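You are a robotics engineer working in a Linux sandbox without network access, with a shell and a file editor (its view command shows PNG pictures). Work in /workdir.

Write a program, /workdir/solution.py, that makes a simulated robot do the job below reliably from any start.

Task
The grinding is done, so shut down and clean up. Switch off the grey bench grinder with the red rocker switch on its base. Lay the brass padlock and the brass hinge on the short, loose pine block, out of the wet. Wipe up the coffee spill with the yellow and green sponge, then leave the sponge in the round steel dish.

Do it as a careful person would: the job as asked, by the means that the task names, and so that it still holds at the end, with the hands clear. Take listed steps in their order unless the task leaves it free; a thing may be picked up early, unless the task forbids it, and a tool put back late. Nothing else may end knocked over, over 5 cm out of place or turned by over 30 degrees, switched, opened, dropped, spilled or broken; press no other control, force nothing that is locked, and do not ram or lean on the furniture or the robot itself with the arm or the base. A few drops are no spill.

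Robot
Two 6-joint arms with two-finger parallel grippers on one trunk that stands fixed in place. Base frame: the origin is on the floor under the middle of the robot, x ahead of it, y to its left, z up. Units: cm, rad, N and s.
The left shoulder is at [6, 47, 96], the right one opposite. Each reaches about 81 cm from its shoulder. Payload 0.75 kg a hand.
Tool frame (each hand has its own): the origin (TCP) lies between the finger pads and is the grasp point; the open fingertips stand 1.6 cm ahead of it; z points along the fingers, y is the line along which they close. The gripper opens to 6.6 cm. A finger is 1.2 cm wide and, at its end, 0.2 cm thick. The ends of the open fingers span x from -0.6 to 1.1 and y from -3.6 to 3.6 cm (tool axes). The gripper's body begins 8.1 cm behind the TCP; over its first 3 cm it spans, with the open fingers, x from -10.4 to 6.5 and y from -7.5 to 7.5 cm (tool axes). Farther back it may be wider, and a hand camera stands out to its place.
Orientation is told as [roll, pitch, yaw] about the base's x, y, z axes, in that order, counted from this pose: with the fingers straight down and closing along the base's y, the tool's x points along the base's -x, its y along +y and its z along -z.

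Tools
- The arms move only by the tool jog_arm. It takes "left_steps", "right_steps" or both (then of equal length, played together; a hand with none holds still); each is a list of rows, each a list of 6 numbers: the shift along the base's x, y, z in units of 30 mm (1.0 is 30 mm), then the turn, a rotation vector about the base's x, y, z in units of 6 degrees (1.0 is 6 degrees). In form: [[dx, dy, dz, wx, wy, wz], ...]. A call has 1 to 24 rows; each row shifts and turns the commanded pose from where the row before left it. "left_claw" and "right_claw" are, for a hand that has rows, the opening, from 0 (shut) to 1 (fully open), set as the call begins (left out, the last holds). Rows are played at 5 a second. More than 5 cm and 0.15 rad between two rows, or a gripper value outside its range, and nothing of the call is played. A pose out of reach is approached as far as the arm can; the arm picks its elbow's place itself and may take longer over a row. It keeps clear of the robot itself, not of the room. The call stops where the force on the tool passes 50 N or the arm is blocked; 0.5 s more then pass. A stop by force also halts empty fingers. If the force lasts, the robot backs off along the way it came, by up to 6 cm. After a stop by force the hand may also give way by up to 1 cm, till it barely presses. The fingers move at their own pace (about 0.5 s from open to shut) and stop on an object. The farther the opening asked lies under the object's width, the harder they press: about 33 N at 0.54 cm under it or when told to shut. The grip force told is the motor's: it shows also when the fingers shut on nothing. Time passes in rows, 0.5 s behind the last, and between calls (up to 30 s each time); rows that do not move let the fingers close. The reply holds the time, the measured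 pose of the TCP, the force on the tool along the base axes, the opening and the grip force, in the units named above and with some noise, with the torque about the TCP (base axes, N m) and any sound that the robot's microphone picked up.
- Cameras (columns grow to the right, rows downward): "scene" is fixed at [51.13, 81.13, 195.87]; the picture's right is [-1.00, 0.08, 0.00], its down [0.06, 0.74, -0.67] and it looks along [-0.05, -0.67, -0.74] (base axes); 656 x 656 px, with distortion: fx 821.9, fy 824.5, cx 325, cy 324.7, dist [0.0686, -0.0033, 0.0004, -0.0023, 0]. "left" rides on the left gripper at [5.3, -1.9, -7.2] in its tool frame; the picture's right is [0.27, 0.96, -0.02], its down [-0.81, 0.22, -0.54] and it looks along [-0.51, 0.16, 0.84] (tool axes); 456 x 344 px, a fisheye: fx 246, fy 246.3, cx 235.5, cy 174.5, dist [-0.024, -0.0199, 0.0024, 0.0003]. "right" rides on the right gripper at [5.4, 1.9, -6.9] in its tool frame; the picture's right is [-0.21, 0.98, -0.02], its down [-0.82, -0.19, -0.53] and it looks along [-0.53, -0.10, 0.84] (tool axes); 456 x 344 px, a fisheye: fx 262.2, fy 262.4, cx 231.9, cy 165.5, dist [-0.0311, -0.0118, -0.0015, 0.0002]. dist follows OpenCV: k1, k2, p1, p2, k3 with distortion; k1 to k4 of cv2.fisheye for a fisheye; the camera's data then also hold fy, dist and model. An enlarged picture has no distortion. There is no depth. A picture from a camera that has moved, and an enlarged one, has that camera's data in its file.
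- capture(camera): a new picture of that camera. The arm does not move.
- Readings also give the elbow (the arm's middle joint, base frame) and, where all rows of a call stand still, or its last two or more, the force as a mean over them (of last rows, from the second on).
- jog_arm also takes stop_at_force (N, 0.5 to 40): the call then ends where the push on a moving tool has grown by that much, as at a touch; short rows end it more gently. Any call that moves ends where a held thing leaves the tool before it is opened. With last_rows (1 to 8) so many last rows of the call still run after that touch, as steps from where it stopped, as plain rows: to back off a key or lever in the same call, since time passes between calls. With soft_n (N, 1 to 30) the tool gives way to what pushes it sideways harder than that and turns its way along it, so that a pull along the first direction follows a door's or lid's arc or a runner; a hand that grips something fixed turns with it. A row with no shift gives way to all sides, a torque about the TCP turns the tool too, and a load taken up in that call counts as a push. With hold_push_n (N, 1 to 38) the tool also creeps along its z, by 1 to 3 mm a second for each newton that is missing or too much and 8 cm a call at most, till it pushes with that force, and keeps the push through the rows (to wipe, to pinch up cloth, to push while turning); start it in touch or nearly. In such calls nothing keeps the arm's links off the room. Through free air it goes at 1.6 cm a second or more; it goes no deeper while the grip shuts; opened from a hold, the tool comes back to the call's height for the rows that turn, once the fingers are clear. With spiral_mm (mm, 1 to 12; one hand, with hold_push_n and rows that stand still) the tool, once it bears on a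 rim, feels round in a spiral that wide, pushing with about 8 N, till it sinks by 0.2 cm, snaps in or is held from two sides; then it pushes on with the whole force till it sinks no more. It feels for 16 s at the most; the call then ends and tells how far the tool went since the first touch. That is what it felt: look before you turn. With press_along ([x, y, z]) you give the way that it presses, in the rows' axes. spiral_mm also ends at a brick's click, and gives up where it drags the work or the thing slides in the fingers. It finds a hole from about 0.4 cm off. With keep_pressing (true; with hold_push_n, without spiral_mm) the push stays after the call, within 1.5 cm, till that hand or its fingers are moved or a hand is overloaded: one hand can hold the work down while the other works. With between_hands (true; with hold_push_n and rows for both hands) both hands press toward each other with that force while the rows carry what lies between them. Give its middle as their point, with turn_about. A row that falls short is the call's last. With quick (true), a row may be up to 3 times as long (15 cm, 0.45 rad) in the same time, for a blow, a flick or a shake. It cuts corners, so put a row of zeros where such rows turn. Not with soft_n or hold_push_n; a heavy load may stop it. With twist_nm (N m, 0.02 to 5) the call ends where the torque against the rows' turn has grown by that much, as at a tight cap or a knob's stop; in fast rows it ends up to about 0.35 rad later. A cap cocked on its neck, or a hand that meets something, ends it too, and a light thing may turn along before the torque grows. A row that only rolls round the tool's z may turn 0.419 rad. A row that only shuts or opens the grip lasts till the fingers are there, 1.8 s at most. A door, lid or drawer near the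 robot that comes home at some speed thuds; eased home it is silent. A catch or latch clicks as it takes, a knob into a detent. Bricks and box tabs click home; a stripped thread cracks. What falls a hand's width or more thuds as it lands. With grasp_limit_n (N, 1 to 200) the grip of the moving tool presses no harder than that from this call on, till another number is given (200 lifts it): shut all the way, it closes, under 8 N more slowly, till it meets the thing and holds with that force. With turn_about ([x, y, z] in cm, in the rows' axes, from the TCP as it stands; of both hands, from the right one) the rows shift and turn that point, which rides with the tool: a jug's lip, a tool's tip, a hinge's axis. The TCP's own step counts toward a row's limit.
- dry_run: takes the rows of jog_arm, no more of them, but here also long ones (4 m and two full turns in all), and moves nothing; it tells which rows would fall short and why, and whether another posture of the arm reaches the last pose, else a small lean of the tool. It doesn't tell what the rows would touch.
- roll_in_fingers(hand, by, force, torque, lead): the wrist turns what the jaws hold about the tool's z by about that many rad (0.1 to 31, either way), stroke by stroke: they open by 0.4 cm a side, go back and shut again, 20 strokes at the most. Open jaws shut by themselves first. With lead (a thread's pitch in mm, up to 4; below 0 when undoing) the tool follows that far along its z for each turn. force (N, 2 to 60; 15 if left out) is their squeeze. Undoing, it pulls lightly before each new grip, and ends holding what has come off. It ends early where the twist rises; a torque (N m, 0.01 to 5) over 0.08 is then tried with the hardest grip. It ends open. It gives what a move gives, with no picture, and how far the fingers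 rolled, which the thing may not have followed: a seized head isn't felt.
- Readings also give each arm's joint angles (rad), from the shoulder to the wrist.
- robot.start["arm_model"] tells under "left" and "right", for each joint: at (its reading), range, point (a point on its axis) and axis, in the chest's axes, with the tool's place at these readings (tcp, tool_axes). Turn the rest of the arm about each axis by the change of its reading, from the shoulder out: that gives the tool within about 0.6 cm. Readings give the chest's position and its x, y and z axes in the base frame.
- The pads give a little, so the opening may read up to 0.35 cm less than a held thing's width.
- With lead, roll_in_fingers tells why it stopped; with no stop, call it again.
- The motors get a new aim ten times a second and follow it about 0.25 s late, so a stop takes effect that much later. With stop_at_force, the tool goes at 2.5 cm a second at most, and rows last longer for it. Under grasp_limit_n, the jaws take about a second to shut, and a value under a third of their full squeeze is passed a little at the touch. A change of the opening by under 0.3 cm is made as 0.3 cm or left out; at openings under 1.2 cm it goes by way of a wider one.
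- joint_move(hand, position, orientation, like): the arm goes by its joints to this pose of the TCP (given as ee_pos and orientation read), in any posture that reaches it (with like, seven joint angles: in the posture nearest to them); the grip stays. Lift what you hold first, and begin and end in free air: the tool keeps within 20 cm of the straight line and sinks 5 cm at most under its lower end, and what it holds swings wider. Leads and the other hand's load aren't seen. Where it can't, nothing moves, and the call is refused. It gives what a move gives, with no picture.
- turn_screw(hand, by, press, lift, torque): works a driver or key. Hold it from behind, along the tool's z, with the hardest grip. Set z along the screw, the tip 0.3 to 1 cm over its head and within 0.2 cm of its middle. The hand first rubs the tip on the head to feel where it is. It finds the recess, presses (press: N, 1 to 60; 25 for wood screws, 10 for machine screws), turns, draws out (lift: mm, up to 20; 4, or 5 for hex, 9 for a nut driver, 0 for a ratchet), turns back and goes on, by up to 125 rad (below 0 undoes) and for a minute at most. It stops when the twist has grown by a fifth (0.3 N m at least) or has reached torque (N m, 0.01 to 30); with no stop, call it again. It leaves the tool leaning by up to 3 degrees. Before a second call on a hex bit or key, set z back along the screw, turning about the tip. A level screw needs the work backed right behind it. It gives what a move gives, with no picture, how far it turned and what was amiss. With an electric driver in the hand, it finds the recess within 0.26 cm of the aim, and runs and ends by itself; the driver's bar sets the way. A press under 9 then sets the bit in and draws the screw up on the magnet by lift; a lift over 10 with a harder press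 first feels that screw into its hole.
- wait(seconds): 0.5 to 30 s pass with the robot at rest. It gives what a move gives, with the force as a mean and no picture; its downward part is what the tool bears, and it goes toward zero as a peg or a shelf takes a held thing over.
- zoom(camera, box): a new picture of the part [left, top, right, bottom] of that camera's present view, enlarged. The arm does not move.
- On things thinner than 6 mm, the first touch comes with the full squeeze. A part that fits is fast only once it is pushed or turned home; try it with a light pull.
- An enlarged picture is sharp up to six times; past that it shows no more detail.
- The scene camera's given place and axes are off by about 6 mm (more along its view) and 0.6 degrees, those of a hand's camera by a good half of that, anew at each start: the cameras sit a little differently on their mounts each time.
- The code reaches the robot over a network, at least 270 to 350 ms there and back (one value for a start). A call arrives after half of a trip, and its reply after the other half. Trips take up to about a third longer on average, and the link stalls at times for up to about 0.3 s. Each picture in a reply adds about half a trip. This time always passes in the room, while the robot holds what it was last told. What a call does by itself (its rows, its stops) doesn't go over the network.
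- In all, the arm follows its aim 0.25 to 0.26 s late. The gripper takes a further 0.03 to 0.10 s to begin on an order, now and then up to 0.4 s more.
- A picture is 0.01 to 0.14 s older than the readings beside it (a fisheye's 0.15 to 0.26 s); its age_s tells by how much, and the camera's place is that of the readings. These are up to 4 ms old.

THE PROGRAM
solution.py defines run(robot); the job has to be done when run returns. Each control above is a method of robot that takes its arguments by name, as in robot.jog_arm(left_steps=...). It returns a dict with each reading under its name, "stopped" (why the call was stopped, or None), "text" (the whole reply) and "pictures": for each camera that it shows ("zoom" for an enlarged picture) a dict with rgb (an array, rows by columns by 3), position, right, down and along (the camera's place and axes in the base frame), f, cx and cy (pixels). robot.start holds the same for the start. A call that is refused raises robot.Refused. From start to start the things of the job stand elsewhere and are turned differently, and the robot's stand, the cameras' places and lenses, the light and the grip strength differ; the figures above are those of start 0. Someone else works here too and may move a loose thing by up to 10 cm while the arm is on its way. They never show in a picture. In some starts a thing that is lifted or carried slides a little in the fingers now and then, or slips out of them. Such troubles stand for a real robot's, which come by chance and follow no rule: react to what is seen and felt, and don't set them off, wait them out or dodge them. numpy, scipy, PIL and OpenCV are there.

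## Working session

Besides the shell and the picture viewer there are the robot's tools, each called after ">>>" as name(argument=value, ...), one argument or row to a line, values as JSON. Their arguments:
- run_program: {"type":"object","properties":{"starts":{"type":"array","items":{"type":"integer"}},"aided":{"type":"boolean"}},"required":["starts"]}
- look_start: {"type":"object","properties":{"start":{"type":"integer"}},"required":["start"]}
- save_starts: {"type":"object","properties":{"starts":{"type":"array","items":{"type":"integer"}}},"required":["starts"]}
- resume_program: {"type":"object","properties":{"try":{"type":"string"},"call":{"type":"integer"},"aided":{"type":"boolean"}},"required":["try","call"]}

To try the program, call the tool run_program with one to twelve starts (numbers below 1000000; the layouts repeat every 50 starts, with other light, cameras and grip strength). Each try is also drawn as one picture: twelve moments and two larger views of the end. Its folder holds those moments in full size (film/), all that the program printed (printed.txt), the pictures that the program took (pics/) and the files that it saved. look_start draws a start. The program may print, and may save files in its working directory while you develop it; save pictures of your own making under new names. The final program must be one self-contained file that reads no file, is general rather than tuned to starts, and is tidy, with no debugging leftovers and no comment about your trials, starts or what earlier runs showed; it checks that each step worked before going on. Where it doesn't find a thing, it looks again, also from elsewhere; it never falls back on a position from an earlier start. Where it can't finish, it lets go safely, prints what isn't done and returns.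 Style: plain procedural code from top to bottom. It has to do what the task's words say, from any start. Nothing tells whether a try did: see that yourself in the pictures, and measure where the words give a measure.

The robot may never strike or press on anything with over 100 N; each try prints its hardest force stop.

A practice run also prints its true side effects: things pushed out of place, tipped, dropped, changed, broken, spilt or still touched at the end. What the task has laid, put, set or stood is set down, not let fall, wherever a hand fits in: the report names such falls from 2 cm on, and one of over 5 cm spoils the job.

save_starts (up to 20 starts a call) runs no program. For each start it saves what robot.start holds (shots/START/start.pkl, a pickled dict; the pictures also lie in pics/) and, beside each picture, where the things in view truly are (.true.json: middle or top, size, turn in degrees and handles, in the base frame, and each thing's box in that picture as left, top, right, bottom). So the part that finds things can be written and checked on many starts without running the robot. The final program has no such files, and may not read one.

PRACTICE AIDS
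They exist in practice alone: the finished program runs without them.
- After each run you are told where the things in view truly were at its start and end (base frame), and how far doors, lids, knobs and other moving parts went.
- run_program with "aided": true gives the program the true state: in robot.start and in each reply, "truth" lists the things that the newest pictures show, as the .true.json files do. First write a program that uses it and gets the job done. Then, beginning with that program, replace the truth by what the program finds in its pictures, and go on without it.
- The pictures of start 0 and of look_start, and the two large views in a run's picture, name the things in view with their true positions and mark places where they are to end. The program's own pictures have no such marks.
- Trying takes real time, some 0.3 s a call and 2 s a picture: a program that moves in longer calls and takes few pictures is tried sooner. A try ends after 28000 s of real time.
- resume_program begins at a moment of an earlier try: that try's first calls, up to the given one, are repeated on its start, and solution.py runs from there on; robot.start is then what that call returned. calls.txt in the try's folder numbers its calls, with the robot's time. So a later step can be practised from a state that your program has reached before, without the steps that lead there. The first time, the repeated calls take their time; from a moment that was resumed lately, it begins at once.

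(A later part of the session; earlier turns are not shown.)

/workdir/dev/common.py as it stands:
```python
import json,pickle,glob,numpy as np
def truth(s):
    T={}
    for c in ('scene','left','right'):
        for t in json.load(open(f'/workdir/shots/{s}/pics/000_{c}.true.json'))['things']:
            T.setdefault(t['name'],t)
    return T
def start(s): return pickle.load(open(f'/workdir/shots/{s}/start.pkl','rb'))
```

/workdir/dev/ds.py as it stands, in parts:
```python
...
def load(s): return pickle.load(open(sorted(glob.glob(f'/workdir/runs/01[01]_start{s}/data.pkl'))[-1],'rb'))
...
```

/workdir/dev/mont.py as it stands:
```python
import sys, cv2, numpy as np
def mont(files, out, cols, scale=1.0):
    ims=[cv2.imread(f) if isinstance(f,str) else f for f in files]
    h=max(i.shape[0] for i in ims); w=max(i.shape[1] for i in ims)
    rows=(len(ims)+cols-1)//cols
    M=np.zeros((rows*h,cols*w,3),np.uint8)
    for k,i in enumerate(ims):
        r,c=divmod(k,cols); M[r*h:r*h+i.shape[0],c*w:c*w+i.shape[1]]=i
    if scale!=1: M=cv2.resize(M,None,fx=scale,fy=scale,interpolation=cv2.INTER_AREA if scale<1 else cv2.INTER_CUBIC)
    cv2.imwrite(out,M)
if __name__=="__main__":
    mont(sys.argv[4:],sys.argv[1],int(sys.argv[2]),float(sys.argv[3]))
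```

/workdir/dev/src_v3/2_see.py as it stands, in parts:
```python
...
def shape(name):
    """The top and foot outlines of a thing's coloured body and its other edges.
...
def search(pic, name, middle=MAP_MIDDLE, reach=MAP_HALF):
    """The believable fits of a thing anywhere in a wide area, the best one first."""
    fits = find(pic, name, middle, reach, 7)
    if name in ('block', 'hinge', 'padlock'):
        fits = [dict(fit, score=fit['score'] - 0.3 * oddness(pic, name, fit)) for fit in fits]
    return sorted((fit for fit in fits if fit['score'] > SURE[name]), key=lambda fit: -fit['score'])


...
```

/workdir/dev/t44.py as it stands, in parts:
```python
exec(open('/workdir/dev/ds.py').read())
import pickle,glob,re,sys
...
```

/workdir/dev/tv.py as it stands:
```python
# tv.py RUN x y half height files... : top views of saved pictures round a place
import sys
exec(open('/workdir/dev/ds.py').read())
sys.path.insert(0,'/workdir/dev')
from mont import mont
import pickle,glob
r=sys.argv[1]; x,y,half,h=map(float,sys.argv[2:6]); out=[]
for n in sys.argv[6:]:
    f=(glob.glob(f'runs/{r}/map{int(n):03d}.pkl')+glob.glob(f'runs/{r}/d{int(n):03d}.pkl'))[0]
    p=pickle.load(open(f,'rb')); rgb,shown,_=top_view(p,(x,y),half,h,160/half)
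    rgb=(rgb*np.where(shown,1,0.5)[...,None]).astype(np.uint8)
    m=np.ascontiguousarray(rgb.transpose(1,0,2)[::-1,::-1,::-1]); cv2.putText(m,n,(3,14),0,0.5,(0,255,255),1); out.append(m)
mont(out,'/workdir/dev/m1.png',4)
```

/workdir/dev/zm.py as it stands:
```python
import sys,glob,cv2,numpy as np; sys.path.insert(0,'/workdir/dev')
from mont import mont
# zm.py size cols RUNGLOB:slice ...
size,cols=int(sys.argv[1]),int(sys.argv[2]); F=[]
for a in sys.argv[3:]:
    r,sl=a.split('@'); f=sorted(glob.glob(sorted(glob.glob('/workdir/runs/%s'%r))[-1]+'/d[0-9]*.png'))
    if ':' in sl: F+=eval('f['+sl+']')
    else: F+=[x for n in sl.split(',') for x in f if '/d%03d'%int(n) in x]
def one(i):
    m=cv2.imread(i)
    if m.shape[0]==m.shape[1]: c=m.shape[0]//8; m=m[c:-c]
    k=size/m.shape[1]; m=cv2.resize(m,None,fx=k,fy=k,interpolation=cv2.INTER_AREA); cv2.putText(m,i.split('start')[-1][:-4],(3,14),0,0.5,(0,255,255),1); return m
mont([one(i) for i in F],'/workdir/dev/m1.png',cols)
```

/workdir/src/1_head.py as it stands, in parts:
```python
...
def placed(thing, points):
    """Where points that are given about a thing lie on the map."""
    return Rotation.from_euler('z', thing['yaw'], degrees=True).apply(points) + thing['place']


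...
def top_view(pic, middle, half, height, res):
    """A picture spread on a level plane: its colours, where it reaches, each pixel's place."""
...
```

View /workdir/dev/m1.png

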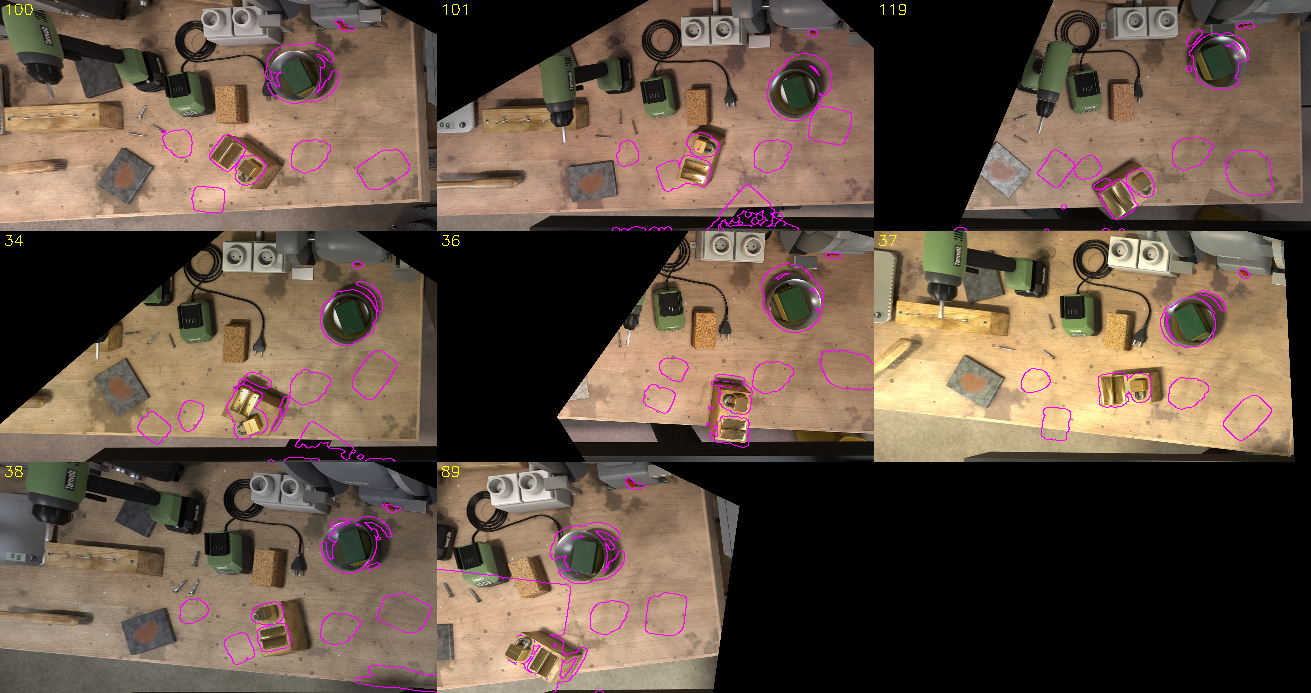

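```bash
cd /workdir && ls runs/041_start34/map*; grep -E '^(>|SURVEY|SCENE|LOOK)' runs/041_start34/log.txt | cut -c1-330 | sed -n 14,75p
```

```text
runs/041_start34/map001.pkl
runs/041_start34/map009.pkl
runs/041_start34/map016.pkl
runs/041_start34/map019.pkl
runs/041_start34/map022.pkl
runs/041_start34/map029.pkl
runs/041_start34/map032.pkl
runs/041_start34/map041.pkl
runs/041_start34/map043.pkl
runs/041_start34/map048.pkl
runs/041_start34/map051.pkl
runs/041_start34/map053.pkl
runs/041_start34/map062.pkl
runs/041_start34/map064.pkl
runs/041_start34/map066.pkl
LOOK 6 False err [ 1.4  1.7 -2.1] [-0.32  0.49 -1.27] t47 r [ 68.7  -31.13   2.19] r64.7 ylS [-29.   35.7  21.6] W51.8 F [-21.  -6.   2.] gap 0.4 31.4 
> creep ended [-0.41  0.15 -0.02] clicks 1
SURVEY 9
> take_stock -> {spo={pla=[ 46.2 -30.3  86. ] yaw=141.30 siz=1.02 sco=1.66} dis={pla=[ 64.8 -23.5  86. ] yaw=0 siz=1.02 sco=1.42} blo={pla=[38.6  4.9 86. ] yaw=65.30 siz=1.02 sco=0.87} hin={pla=[29.6 37.9 86. ] yaw=51.30 siz=0.96 sco=1.19} pad={pla=[34.4 25.9 86. ] yaw=163.40 siz=1.06 sco=0.99}}
> lies_on_block padlock -> False
LOOK 10 True err [ 2.4 -3.3 -0.8] [-0.4   2.22 -0.22] t87 l [28.   31.    9.15] r27.2 ylS [-17.2  33.    3.4] W26.6 F [-1. -1.  6.] gap 6.6 0.0 
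> spot padlock -> {pla=[34.6 26.  86. ] yaw=166.10 siz=1.08 sco=1.00}
LOOK 11 True err [ 2.6 -2.8 -1.5] [-0.63  1.95 -0.46] t90 l [32.7  26.17  5.03] r33.9 ylS [-14.4  29.6   0.4] W30.5 F [-9.  8.  1.] gap 6.6 0.2 
> spot padlock -> {pla=[34.6 26.  86. ] yaw=164.80 siz=1.08 sco=1.04}
> hover_over left padlock -> ((0,180),30)
LOOK 12 True err [ 2.6 -2.4 -1.8] [-0.78  1.75 -0.61] t98 l [34.6  25.84  2.44] r35.6 ylS [-16.   30.1   0.3] W30.4 F [ 9. -8. -5.] gap 5.89 0.0 
> creep ended [0.05 0.04 0.35] clicks 1
> pick left padlock -> {gri=(0,180) lea=30 hei=0.68 hom=([34.8 26.  86.7],arr3)}
> pose_on_block left padlock -> ([37.3  0.5 86. ],-24.70,30)
LOOK 14 True err [ 2.5 -3.3 -0.5] [-0.63  1.59 -0.59] t118 l [36.54 11.18  8.33] r47.1 ylS [-23.6  31.2   0.1] W43.1 F [-7. 12. -4.] gap 4.21 32.3 
LOOK 15 True err [ 2.2 -3.7 -0.1] [-0.61  1.47 -0.56] t121 l [37.26  0.37  6.78] r56.1 ylS [-24.3  30.5   0.2] W51.6 F [-7. 17. -4.] gap 4.21 31.9 
SCENE 16
> target_stayed left padlock block -> True
> creep ended [ 0.1  -0.06  0.08] clicks 1
> set_down left padlock -> True
> put left padlock block -> None
SURVEY 19
> take_stock -> {spo={pla=[ 46.2 -30.3  86. ] yaw=141.30 siz=1.02 sco=1.66} dis={pla=[ 64.8 -23.5  86. ] yaw=0 siz=1.02 sco=1.42} blo={pla=[38.6  4.6 86. ] yaw=65.30 siz=1.00 sco=0.83} hin={pla=[29.6 37.9 86. ] yaw=51.30 siz=0.96 sco=1.21}}
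> lies_on_block padlock -> True
> lies_on_block hinge -> False
LOOK 20 True err [ 3.7 -4.4 -0.2] [0.34 2.32 0.29] t160 l [25.63 35.68 10.15] r22.7 ylS [51.4 26.9  1.2] W32.2 F [-1. -0.  4.] gap 6.6 0.0 
> spot hinge -> {pla=[29.6 37.9 86. ] yaw=50.00 siz=0.96 sco=1.08}
LOOK 21 True err [ 3.9 -3.7 -0.9] [0.17 2.34 0.05] t163 l [28.5  36.8   5.18] r24.7 ylS [49.4 24.8  1.1] W30.1 F [-2. -2.  7.] gap 6.6 0.0 
> spot hinge -> {pla=[31.9 31.6 86. ] yaw=22.70 siz=0.96 sco=0.60}
> hover_over left hinge -> None
> pick left hinge -> None
SURVEY 22
> take_stock -> {spo={pla=[ 46.2 -30.3  86. ] yaw=141.30 siz=1.02 sco=1.66} dis={pla=[ 64.8 -23.5  86. ] yaw=0 siz=1.02 sco=1.42} blo={pla=[38.6  4.6 86. ] yaw=65.30 siz=1.02 sco=0.83} hin={pla=[31.9 31.5 86. ] yaw=22.70 siz=0.96 sco=1.12}}
> lies_on_block hinge -> False
LOOK 23 True err [ 2.6 -4.5 -0.6] [0.06 2.15 0.12] t186 l [25.76 30.33  8.96] r25.9 ylS [23.1 25.3 -0.3] W31.6 F [-2. -1.  6.] gap 6.6 0.0 
> spot hinge -> {pla=[31.8 31.4 86. ] yaw=21.40 siz=0.96 sco=1.00}
LOOK 24 True err [ 3.1 -3.7 -1.1] [-0.1   2.11 -0.09] t189 l [30.12 30.91  5.13] r29.0 ylS [20.9 24.3  0.7] W31.2 F [-2. -1.  6.] gap 6.6 0.0 
> spot hinge -> {pla=[31.8 31.4 86. ] yaw=21.40 siz=0.96 sco=1.04}
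> hover_over left hinge -> ((0,0),25)
LOOK 25 True err [ 3.  -3.4 -1.6] [-0.18  1.98 -0.22] t194 l [31.71 31.25  1.99] r30.1 ylS [20.7 24.7  0.1] W30.3 F [-1. -2.  7.] gap 2.81 0.0 
> creep ended [ 0.12 -0.02  0.44] clicks 1
> pick left hinge -> {gri=(0,0) lea=25 hei=0.88 hom=([31.9 31.4 86.9],arr3)}
> pose_on_block left hinge -> ([40.   7.7 86. ],335.30,25)
LOOK 27 True err [ 3.1 -2.7 -0.5] [-0.64  1.94 -0.63] t208 l [35.84 17.87  8.02] r41.7 ylS [-23.6  23.8  -0.9] W40.1 F [-8.  9. -1.] gap 0.53 31.7 
LOOK 28 True err [ 2.9 -3.1 -0.1] [-0.62  1.62 -0.66] t211 l [40.12  7.5   6.73] r52.2 ylS [-24.1  25.2   0.1] W48.9 F [-10.  14.  -3.] gap 0.53 31.9 
SCENE 29
> target_stayed left hinge block -> True
> creep ended [ 0.06 -0.16  0.16] clicks 1
> set_down left hinge -> True
> put left hinge block -> None
SURVEY 32
> take_stock -> {spo={pla=[ 46.2 -30.3  86. ] yaw=141.30 siz=1.02 sco=1.66} dis={pla=[ 64.8 -23.5  86. ] yaw=0 siz=1.02 sco=1.42} blo={pla=[39.4  4.2 86. ] yaw=64.00 siz=1.02 sco=0.77}}
> lies_on_block hinge -> True
LOOK 33 True err [ 1.   2.9 -0.8] [-1.06  0.89 -0.22] t250 r [ 37.18 -14.29  13.7 ] r45.2 ylS [46.8 13.5  1. ] W47.1 F [-12. -10.  -4.] gap 6.6 0.0 
LOOK 34 True err [ 0.7  2.1 -1.9] [-1.08  1.25 -0.65] t260 r [ 39.9  -26.9    8.46] r39.4 ylS [-39.9  20.7   0.2] W41.5 F [-12.  -8.  -4.] gap 6.6 0.0 
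> spot sponge -> {pla=[ 46.1 -30.1  86. ] yaw=142.60 siz=1.02 sco=1.52}
LOOK 35 True err [ 1.   2.  -2.1] [-1.02  1.17 -0.69] t263 r [ 43.95 -28.67   5.23] r42.1 ylS [-37.7  19.9   0.3] W42.1 F [-12.  -6.   0.] gap 6.6 0.0 
> spot sponge -> {pla=[ 46.1 -30.2  86. ] yaw=141.40 siz=1.02 sco=1.59}
> hover_over right sponge -> ((1.20,180),20)
LOOK 36 True err [ 0.6  1.9 -2.2] [-1.02  1.06 -0.67] t268 r [ 40.84 -26.04   1.47] r40.7 ylS [-38.9  20.5  -0.4] W40.2 F [1. 3. 7.] gap 6.6 0.0 
> spot sponge -> {pla=[ 46.2 -30.2  86. ] yaw=322.70 siz=1.00 sco=1.15}
LOOK 37 True err [ 0.7  1.9 -2.4] [-0.92  1.1  -0.71] t283 r [ 45.07 -28.63   1.12] r43.2 ylS [-43.   19.9  -0.2] W42.3 F [-12.  -7.   0.] gap 6.6 0.1 
```

```bash
cd /workdir && python3 dev/tv.py 041_start34 38 4 14 5 19 28 29 32 33 41 43 48 && grep -E '^(>|SURVEY|SCENE|LOOK)' runs/041_start34/log.txt | cut -c1-330 | sed -n 76,110p; awk '/SCENE 29/,/SURVEY 32/' runs/041_start34/log.txt | cut -c1-200
```

```text
> spot sponge -> {pla=[ 47.4 -30.9  86. ] yaw=315.30 siz=0.98 sco=1.01}
LOOK 38 True err [ 0.8  1.9 -2.5] [-0.91  1.16 -0.7 ] t286 r [ 46.41 -29.97   1.2 ] r43.8 ylS [-44.5  19.8   0. ] W42.8 F [-12.  -6.   1.] gap 6.6 0.1 
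> spot sponge -> {pla=[ 48.1 -32.   86. ] yaw=312.60 siz=1.00 sco=1.01}
LOOK 39 True err [ 1.   1.9 -2.5] [-0.88  1.21 -0.65] t289 r [ 47.68 -31.25   1.5 ] r44.6 ylS [-47.2  19.8   0.2] W43.6 F [-14.  -7.  -1.] gap 6.6 0.0 
> spot sponge -> {pla=[ 48.4 -32.   86. ] yaw=312.70 siz=1.02 sco=1.11}
> grip_sponge right -> True
> pick right sponge -> {gri=(-1.06,0) lea=20 hei=1.50 hom=([ 47.7 -31.3  87.5],arr3)}
LOOK 40 True err [ 1.4  2.2 -1.2] [-0.93  0.89 -0.22] t299 r [ 48.43 -14.89   8.05] r53.2 ylS [46.2 19.   2. ] W50.2 F [-15. -12.  -5.] gap 3.79 7.2 
SCENE 41
> still_wet -> []
> pose_in_dish right sponge -> ([ 63.8 -23.9  86. ],21.80,20)
LOOK 42 True err [ 2.1  2.3 -0.5] [-0.83  0.99 -0.44] t358 r [ 63.73 -23.46   7.3 ] r62.3 ylS [22.5 19.9  1.5] W58.0 F [-29. -10.  -7.] gap 3.76 7.4 
SCENE 43
> spot dish -> {pla=[ 64.8 -23.4  86. ] yaw=0.00 siz=1.02 sco=0.48}
> spot dish -> {pla=[ 64.6 -23.4  86. ] yaw=0.00 siz=1.04 sco=0.80}
> target_stayed right sponge dish -> True
> creep ended [-0.01 -0.03 -0.19] clicks 1
> set_down right sponge -> True
LOOK 45 True err [ 2.1  2.4 -0.6] [-0.83  0.94 -0.52] t380 r [ 63.95 -23.93   5.22] r62.4 ylS [21.7 20.2 -0.2] W57.3 F [-6. -4. -8.] gap 3.58 0.0 
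LOOK 46 True err [ 2.3  2.4 -0.6] [-0.77  0.86 -0.52] t382 r [ 64.02 -23.96   5.22] r62.4 ylS [21.7 20.3  0.2] W57.3 F [-6. -3. -9.] gap 6.58 0.1 
> put right sponge dish -> None
SURVEY 48
> take_stock -> {spo={pla=[ 64.8 -23.6  86. ] yaw=20.00 siz=1.02 sco=1.66} dis={pla=[ 64.8 -23.5  86. ] yaw=0 siz=1.02 sco=1.15} blo={pla=[39.5  4.2 86. ] yaw=65.30 siz=1.02 sco=0.82} pad={pla=[30.8  7.1 86. ] yaw=111.40 siz=1.06 sco=0.72}}
> lies_in_dish -> True
LOOK 49 True err [ 0.9  2.9 -0.9] [-1.05  0.98 -0.29] t408 r [ 37.69 -14.76  12.57] r45.2 ylS [45.4 13.4 -0.4] W46.5 F [-11. -11.  -4.] gap 6.58 0.2 
> still_wet -> []
> still_wet -> []
> lies_in_dish -> True
> lies_on_block padlock -> False
LOOK 50 True err [ 3.  -2.1 -1.4] [-1.11  2.33 -1.51] t416 l [27.69 13.83  8.14] r39.6 ylS [-69.9  29.2  -1.5] W36.7 F [-1. -1.  7.] gap 6.58 0.2 
> spot padlock -> {pla=[27.9  5.4 86. ] yaw=246.00 siz=1.06 sco=0.27}
> hover_over left padlock -> None
> pick left padlock -> None
SURVEY 51
> take_stock -> {spo={pla=[ 64.8 -23.7  86. ] yaw=20.00 siz=1.04 sco=1.66} dis={pla=[ 64.8 -23.5  86. ] yaw=0 siz=1.02 sco=1.15} blo={pla=[39.5  4.2 86. ] yaw=65.30 siz=1.02 sco=0.82} pad={pla=[30.9  7.1 86. ] yaw=111.40 siz=1.08 sco=0.72}}
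SCENE 29
> target_stayed left hinge block -> True
  set_down[3] t215 l [39.99  7.62  6.58] r52.0 ylS [-24.7  24.5   0.3] W48.9 F [ 10. -15.  -0.] gap 0.53 32.2 
  set_down[2] t217 l [40.15  7.72  6.84] r52.1 ylS [-24.5  25.    0.1] W48.9 F [ 12. -16.  -1.] gap 0.53 31.4 
  creep[2] t218 l [40.    7.62  6.63] r52.0 ylS [-24.7  25.2  -0.1] W48.6 F [ 12. -15.  -0.] gap 0.53 32.4 
  creep[3] t219 l [39.93  7.81  6.22] r51.8 ylS [-24.9  25.    0.1] W48.4 F [ 2. -5.  4.] gap 0.53 32.3 
  creep[3] t221 l [40.14  7.47  6.46] r52.2 ylS [-24.9  25.3  -0. ] W48.7 F [-10.  12.  -2.] gap 0.53 32.2 
  creep[3] t222 l [39.84  7.8   5.55] r51.8 ylS [-24.5  24.7  -0.1] W48.2 F [ 4. -4.  4.] gap 0.53 31.8 
  creep[2] t224 l [39.88  7.84  5.53] r51.8 ylS [-24.9  24.7   0.2] W48.3 F [-7.  8.  0.] gap 0.53 32.0 
  creep[2] t225 l [40.09  7.51  5.44] r52.2 ylS [-24.9  25.4  -0.3] W48.3 F [ 1. -1.  5.] gap 0.53 31.8 
> creep ended [ 0.06 -0.16  0.16] clicks 1
> set_down left hinge -> True
  let_go[3] t227 l [40.15  7.54  5.38] r52.2 ylS [-24.8  25.8  -0.1] W48.2 F [ 2. -2.  5.] gap 2.33 0.0 
  let_go[6] t229 l [40.34  7.44  8.88] r52.4 ylS [-24.9  25.3  -0.5] W49.7 F [ 1. -1. -9.] gap 2.33 0.0 
  rise[3] t231 l [40.47  7.34 11.16] r52.5 ylS [-24.7  25.3  -0.5] W50.8 F [ 1. -1. -8.] gap 2.33 0.1 
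> put left hinge block -> None
  park[14] t235 l [ 9.16 20.73 23.41] r26.5 ylS [-83.1  -0.1  -0.9] W45.0 F [  2. -11.   4.] gap 2.33 0.1 
SURVEY 32
```

View /workdir/dev/m1.png

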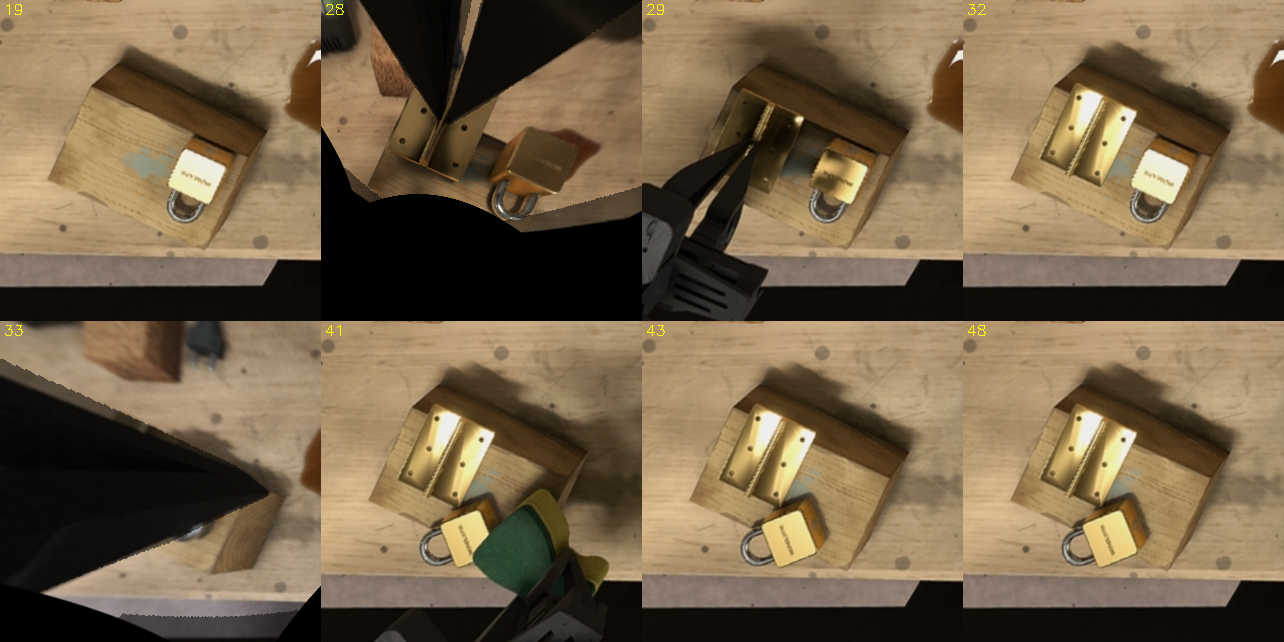

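```bash
cd /workdir && awk '/LOOK 40 /,/LOOK 42 /' runs/041_start34/log.txt | cut -c1-170 | tail -12; grep -n "def pose_in_dish" -A16 src/5_job.py; cat dev/ed.py; cat dev/ds.py
```

```text
  wipe[6] t339 r [36.63 -9.28  1.27] r48.6 ylS [44.4 20.5 -0.4] W42.7 F [12. -4. 13.] gap 3.72 6.3 
  wipe[4] t341 r [36.29 -9.53  1.2 ] r48.2 ylS [46.4 19.9  1.3] W42.5 F [ 8. 15.  6.] gap 3.76 7.7 
  wipe[6] t343 r [ 40.16 -13.4    1.2 ] r47.9 ylS [45.3 19.8  0.5] W42.3 F [-6.  1.  4.] gap 3.78 8.8 
  wipe[5] t345 r [ 42.59 -12.47   1.13] r50.3 ylS [45.4 19.3 -0.3] W44.8 F [-19. -13.  13.] gap 3.79 8.5 
  rise[6] t347 r [ 43.19 -13.01   7.44] r50.4 ylS [44.7 18.  -0.4] W47.4 F [-2.  0. -8.] gap 3.76 7.9 
  wipe_spill[9] t349 r [31.79 -3.31  8.22] r50.7 ylS [44.7 18.5 -0.9] W48.0 F [ -7. -16.  -4.] gap 3.76 7.3 
SCENE 41
> still_wet -> []
> pose_in_dish right sponge -> ([ 63.8 -23.9  86. ],21.80,20)
  rise[3] t353 r [31.63 -3.22  9.44] r50.7 ylS [44.8 18.1 -1.2] W48.7 F [-0. -2. -9.] gap 3.76 7.3 
  put[20] t358 r [ 63.63 -23.56   7.52] r62.2 ylS [21.8 19.7  0.8] W58.0 F [-29. -10.  -7.] gap 3.76 7.4 
LOOK 42 True err [ 2.1  2.3 -0.5] [-0.83  0.99 -0.44] t358 r [ 63.73 -23.46   7.3 ] r62.3 ylS [22.5 19.9  1.5] W58.0 F [-29. -10.  -7.] gap 3.76 7.4 
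314:def pose_in_dish(rig, hand, name, held):
315-    """The place, yaw and lean that lay the sponge in the middle of the dish."""
316-    middle = rig['things']['dish']['place']
317-    place, yaw = grip_pose({'place': middle, 'yaw': bearing(hand, middle) - held['grip'][1]}, held['grip'])
318-    return place, yaw, min(held['lean'] + np.arange(0, 25, 2),
319-                           key=lambda lean: strain(rig, hand, at(place, 4), yaw, lean) + 0.15 * lean)
320-
321-
322-def pattern(pic, name, place, half):
323-    """The fine detail in a top view round a place, without the dark arms."""
324-    rgb, shown, _ = top_view(pic, place, half, HEIGHT[name], 4)
325-    light = tints(rgb, pic['wood'])[0]
326-    return np.clip(blur(light, 0.7) - blur(light, 2), -0.04, 0.04) * ~grow(~shown | (light < -1.2), 2)
327-
328-
329-def followed(rig, scene, name):
330-    """A thing of the map at the place where a later scene picture shows its pattern, or None."""
def sub(path,a,b,n=1):
    s=open(path).read(); assert s.count(a)>=1,(path,a); assert n==0 or s.count(a)==n,(a,s.count(a)); open(path,'w').write(s.replace(a,b))
def span(path,a,b,new):
    s=open(path).read(); i=s.index(a); j=s.index(b,i) if b else len(s); open(path,'w').write(s[:i]+new+s[j:])
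G,S,H,A,J=['/workdir/src/'+f for f in('1_head.py','2_see.py','3_hand.py','4_arm.py','5_job.py')]
import sys,glob,pickle,time,numpy as np,cv2
sys.path.insert(0,'/workdir/dev')
from mont import mont
np.set_printoptions(precision=2,suppress=True,linewidth=170)
for f in sorted(glob.glob('/workdir/src/[0-9]_*.py')): exec(compile(open(f).read(),f,'exec'))
import lib0
def load(s): return pickle.load(open(sorted(glob.glob(f'/workdir/runs/01[01]_start{s}/data.pkl'))[-1],'rb'))
def old_map(D):
    sc=D[0]['pic']; m={k:sc[k] for k in('position','right','down','along')}; m.update(f=2*sc['f'],cx=2*sc['cx'],cy=2*sc['cy'])
    u,v=np.meshgrid(np.arange(1312),np.arange(1312)); P=np.dstack([(u-m['cx'])/m['f'],(v-m['cy'])/m['f'],np.ones(u.shape)])@camera_axes(m)+m['position']
    rgb=np.zeros((1312,1312,3),np.uint8); ok=np.zeros((1312,1312),np.uint8)
    for d in D[:3]:
        q=lib0.project(d['pic'],P).astype(np.float32); o=((q>0)&(q<655)).all(-1); rgb[o]=cv2.remap(d['pic']['rgb'],q,None,cv2.INTER_LINEAR)[o]; ok[o]=1
    m['rgb']=rgb; m['usable']=ok
    im,sh,_=top_view(m,(50,20),(22,70),0,2); c=im[sh].astype(float); c=c[(c[:,0]>1.2*c[:,2])&(c[:,0]>80)]; m['wood']=np.median(c,0)
    return m
def true_things(T):
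    o={}
    def rect(t):
        c=np.array(t['corners']); a=max(c[0,:2]-c[1,:2],c[1,:2]-c[2,:2],key=np.linalg.norm); return heading(a)
    if 'pine block' in T: t=T['pine block']; o['block']=(np.array(t['centre']),t['yaw']+(0 if t['size'][0]>t['size'][1] else 90),1)
    if 'sponge' in T: t=T['sponge']; o['sponge']=(np.array(t['centre']),rect(t),1)
    if 'steel parts dish' in T: o['dish']=(np.array(T['steel parts dish']['centre']),0,1)
    if 'hinge' in T: t=T['hinge']; o['hinge']=(np.array(t['centre'])-unit(t['yaw'])*(t['size'][0]/2-.35),t['yaw']+90,t['size'][1]/6.3)
    if 'padlock' in T: t=T['padlock']; k=t['size'][0]/4; o['padlock']=(np.array(t['centre'])-unit(t['yaw']+90)*1.32*k,t['yaw']+90,k)
    if 'bench grinder switch' in T: o['rocker']=(np.array(T['bench grinder switch']['centre']),0,1)
    return o
def draw(im,pic,name,th,col=(0,255,255),k=1,base=0):
    top,foot,others=shape(name); R=Rotation.from_euler('z',th['yaw'],degrees=True).as_matrix()
    for l in [top]+others:
        l=np.concatenate([np.linspace(a,b,4) for a,b in zip(l,l[1:])])
        cv2.polylines(im,[np.rint(((project(pic,l*[th['size'],th['size'],1]@R.T+th['place'])+.5)*k-.5)*16).astype(np.int32)],False,col,1,cv2.LINE_AA,4)
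OLD=(1,2,6,7,9,10,14,15,24,26,28,39)
from common import truth,start
def start_map(s):
    sc=start(s)['pictures']['scene']; m={k:np.array(sc[k]) for k in('position','right','down','along')}; m.update(f=2*sc['f'],cx=2*sc['cx'],cy=2*sc['cy'])
    u,v=np.meshgrid(np.arange(0,1312,8)+3.5,np.arange(0,1312,8)+3.5); P=np.dstack([(u-m['cx'])/m['f'],(v-m['cy'])/m['f'],np.ones(u.shape)])@camera_axes(m)+m['position']
    q=cv2.resize(lib0.project(sc,P).astype(np.float32),(1312,1312))
    m['rgb']=cv2.remap(sc['rgb'],q,None,cv2.INTER_CUBIC); m['usable']=((q>3)&(q<652)).all(-1).astype(np.uint8)
    rgb,shown,_=top_view(m,(50,20),(22,70),0,2); m['wood']=wood_colour(rgb[shown]); return m
ALL=list(range(40))+list(range(50,90))
```

```bash
cd /workdir && cat > dev/t50.py <<'EOF'
exec(open('/workdir/dev/ds.py').read())
# block fits on the first maps of the runs, drawn on top views
ims=[]
seen=set()
for R in sorted(glob.glob('/workdir/runs/0[34]*_start*'),reverse=True):
    s=int(R.split('start')[-1])
    if s in seen or not glob.glob(R+'/map001.pkl'): continue
    seen.add(s)
    m=pickle.load(open(R+'/map001.pkl','rb'))
    import re
    L=[l for l in open(R+'/log.txt') if l.startswith('> take_stock')]
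    g=re.search(r'blo=\{pla=\[([^\]]*)\] yaw=(\S+) siz=(\S+) sco=([\d.]+)',L[0]) if L else None
    if not g: continue
    b={'place':np.array(g[1].split(),float),'yaw':float(g[2]),'size':float(g[3]),'score':float(g[4])}
    res=7; rgb,_,P=top_view(m,b['place'],13,4.4,res)
    o=(placed(b,shape('block')[0]*[b['size'],b['size'],1])-P[0,0])[:,:2]*res
    im=rgb[...,::-1].copy()
    for p in o: cv2.circle(im,tuple(np.rint(p).astype(int)),2,(255,0,0),-1)
    im=np.ascontiguousarray(im.transpose(1,0,2)[::-1,::-1]); cv2.putText(im,'%d %.2f'%(s,b['score']),(3,14),0,.5,(0,0,255)); ims.append((b['score'],im))
ims.sort(key=lambda x:x[0])
print(len(ims))
mont([i[1] for i in ims[:28]],'/workdir/dev/m1.png',7)
EOF
python3 dev/t50.py
```

```text
46
```

View /workdir/dev/m1.png

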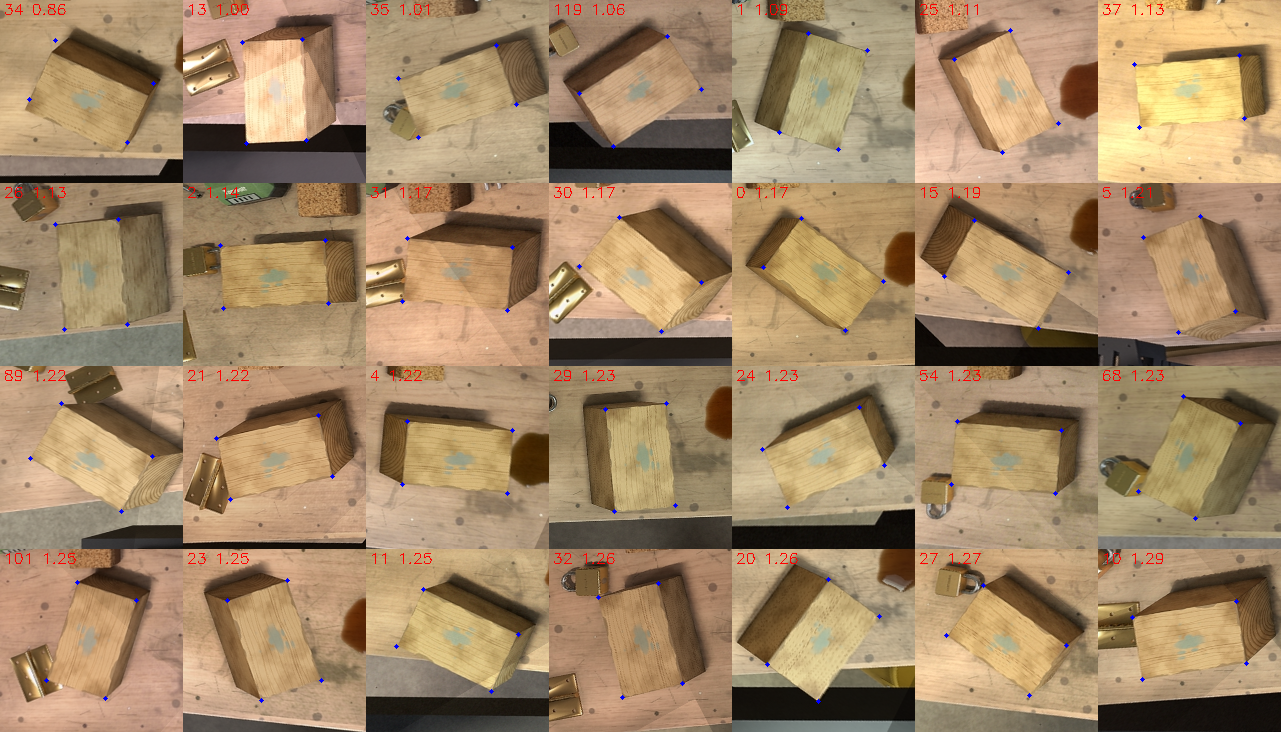

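```bash
cd /workdir; for r in 036 037 040 041; do for d in runs/${r}_*; do echo -n "$(basename $d): "; grep -o 'g[0-9]\.[0-9][0-9]' $d/printed.txt | tr '\n' ' '; echo; done; done; ls runs/041_start89 | grep -E 'png' | tail -28 | tr '\n' ' '
```

```text
036_start10: g0.00 
036_start11: g0.32 g0.29 g0.00 
036_start12: g0.00 
036_start3: g0.26 g0.28 g0.01 
036_start5: g0.00 
036_start7: g0.00 
036_start8: g0.36 g0.13 g0.00 
036_start9: g0.03 
037_start13: g0.00 
037_start14: g0.01 
037_start16: g0.00 
037_start17: g0.00 
037_start20: g0.00 
037_start22: g0.00 
037_start26: g0.03 
037_start9: g0.17 g0.06 g0.02 
040_start23: g0.29 g0.24 g0.00 
040_start24: g0.00 
040_start26: g0.00 
040_start27: g0.00 
040_start29: g0.01 
040_start31: g0.37 g0.11 g0.00 
040_start32: g0.00 
040_start39: g0.00 
041_start100: g0.01 
041_start101: g0.00 
041_start119: g0.07 g0.03 
041_start34: g0.00 
041_start36: g0.32 g0.25 g0.02 
041_start37: g0.42 g0.35 g0.06 
041_start38: g0.26 g0.23 g0.29 g0.29 g0.00 
041_start89: g0.27 g0.26 g0.28 g0.23 g0.28 g0.29 g0.00 
d027_z.png d028_z.png d030_l.png d031_l.png d032_l.png d033_l.png d034_l.png d035_l.png d036_l.png d038_l.png d040_z.png d041_l.png d042_l.png d043_l.png d044_l.png d045_l.png d046_l.png d047_l.png d048_l.png d049_l.png d050_l.png d051_l.png d052_l.png d053_l.png d054_l.png d055_z.png d057_l.png film.png 
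```

```bash
cd /workdir && python3 dev/zm.py 300 4 '041_start89@40,41,42,45,46,49,50,53,54,55' '041_start38@41,42'; awk '/set_down left sponge/,0' runs/041_start89/log.txt | grep -v LOOK | cut -c1-150 | head -32
```

```text
> set_down left sponge -> True
  let_go[3] t370 l [59.11 36.6   1.3 ] r54.1 ylS [-10.7  20.2   0.3] W49.8 F [-4.  0. -1.] gap 6.59 0.0 
  let_go[3] t371 l [59.25 36.64  4.68] r54.2 ylS [-10.8  19.6   0.4] W51.0 F [-2.  0. -9.] gap 6.59 0.1 
  sponge_clings[3] t373 l [59.24 36.54  4.94] r54.3 ylS [-11.   19.7   0.1] W51.1 F [-2. -0. -8.] gap 3.59 0.1 
  sponge_clings[3] t375 l [59.23 36.49  4.98] r54.3 ylS [-11.   19.1   0.1] W51.1 F [-2.  0. -8.] gap 6.59 0.2 
  let_go[3] t377 l [59.03 36.59  4.99] r54.0 ylS [-10.7  20.    0.2] W50.5 F [23. -4.  0.] gap 6.59 0.0 
  sponge_clings[3] t379 l [59.08 36.6   5.05] r54.1 ylS [-10.6  20.3   0.3] W50.4 F [22. -3. -1.] gap 3.59 0.1 
  sponge_clings[3] t381 l [59.06 36.59  5.06] r54.1 ylS [-10.7  20.3   0.3] W50.4 F [16. -2. -3.] gap 6.59 0.0 
  let_go[5] t384 l [58.88 36.59  3.43] r53.9 ylS [-10.9  20.5   0.3] W49.7 F [ 6. -0.  7.] gap 6.59 0.4 
  let_go[3] t385 l [59.11 36.66  4.66] r54.1 ylS [-10.6  19.8   0.4] W50.5 F [-1.  0. -8.] gap 6.59 0.1 
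  sponge_clings[3] t387 l [59.16 36.68  4.88] r54.2 ylS [-10.6  19.6   0.5] W50.7 F [-4.  2. -9.] gap 3.59 0.4 
  sponge_clings[3] t389 l [59.25 36.72  4.9 ] r54.2 ylS [-10.7  20.    0.6] W50.6 F [10. -0. -3.] gap 6.59 0.0 
  let_go[3] t391 l [59.16 36.5   5.05] r54.2 ylS [-10.8  20.   -0. ] W50.6 F [21. -4. -3.] gap 6.59 0.0 
  sponge_clings[3] t393 l [59.03 36.5   5.05] r54.1 ylS [-10.8  20.3   0.1] W50.3 F [22. -3. -0.] gap 3.59 0.0 
  sponge_clings[3] t395 l [58.94 36.49  5.02] r54.0 ylS [-11.   20.1   0.3] W50.3 F [ 9. -2. -4.] gap 6.59 0.1 
  let_go[5] t398 l [59.22 36.45  3.38] r54.3 ylS [-10.6  20.2   0.1] W50.1 F [ 5. -2.  6.] gap 6.59 0.1 
  let_go[3] t399 l [59.05 36.61  4.76] r54.1 ylS [-10.4  20.1   0.2] W50.3 F [-2. -1. -9.] gap 6.59 0.1 
  sponge_clings[3] t401 l [59.06 36.61  4.85] r54.1 ylS [-10.4  20.2   0.2] W50.3 F [ 5. -2. -6.] gap 3.59 0.1 
  sponge_clings[3] t403 l [59.08 36.65  4.97] r54.1 ylS [-10.5  20.2   0.1] W50.4 F [-4. -1. -8.] gap 6.59 0.1 
  let_go[2] t405 l [59.12 36.66  5.07] r54.1 ylS [-10.6  20.    0.2] W50.5 F [ 3.  1. -6.] gap 6.59 0.0 
  sponge_clings[3] t407 l [59.14 36.65  5.08] r54.1 ylS [-10.8  20.1   0.2] W50.5 F [ 5. -1. -6.] gap 3.59 0.1 
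  sponge_clings[3] t409 l [59.22 36.59  5.22] r54.2 ylS [-10.8  20.6   0.4] W50.4 F [12. -2. -3.] gap 6.59 0.1 
  let_go[5] t411 l [58.92 36.51  3.13] r54.0 ylS [-10.9  20.1   0.4] W49.8 F [ 4. -2.  6.] gap 6.59 0.0 
  let_go[3] t413 l [59.1  36.63  4.89] r54.1 ylS [-10.5  20.    0.2] W50.4 F [-2.  0. -8.] gap 6.59 0.1 
  sponge_clings[3] t414 l [59.15 36.62  5.13] r54.1 ylS [-10.5  19.9   0.2] W50.6 F [-4. -0. -9.] gap 3.59 0.0 
  sponge_clings[3] t417 l [59.31 36.63  5.17] r54.3 ylS [-10.5  20.3   0.2] W50.6 F [12. -2. -3.] gap 6.59 0.0 
  rise[4] t419 l [59.27 36.74 10.74] r54.2 ylS [-10.6  19.8   0.3] W52.6 F [-2.  0. -9.] gap 6.59 0.0 
> put left sponge dish -> None
  park[23] t425 l [ 9.18 20.85 23.74] r26.3 ylS [-83.3   1.1  -0.5] W43.1 F [  4. -12.   7.] gap 6.59 0.1 
SURVEY 56
> take_stock -> {spo={pla=[60.7 36.8 86. ] yaw=170.00 siz=1.00 sco=1.28} dis={pla=[60.6 36.6 86. ] yaw=0 siz=1.00 sco=0.94} pla={pla=[ 48.4 104.9  86.
> lies_in_dish -> True
```

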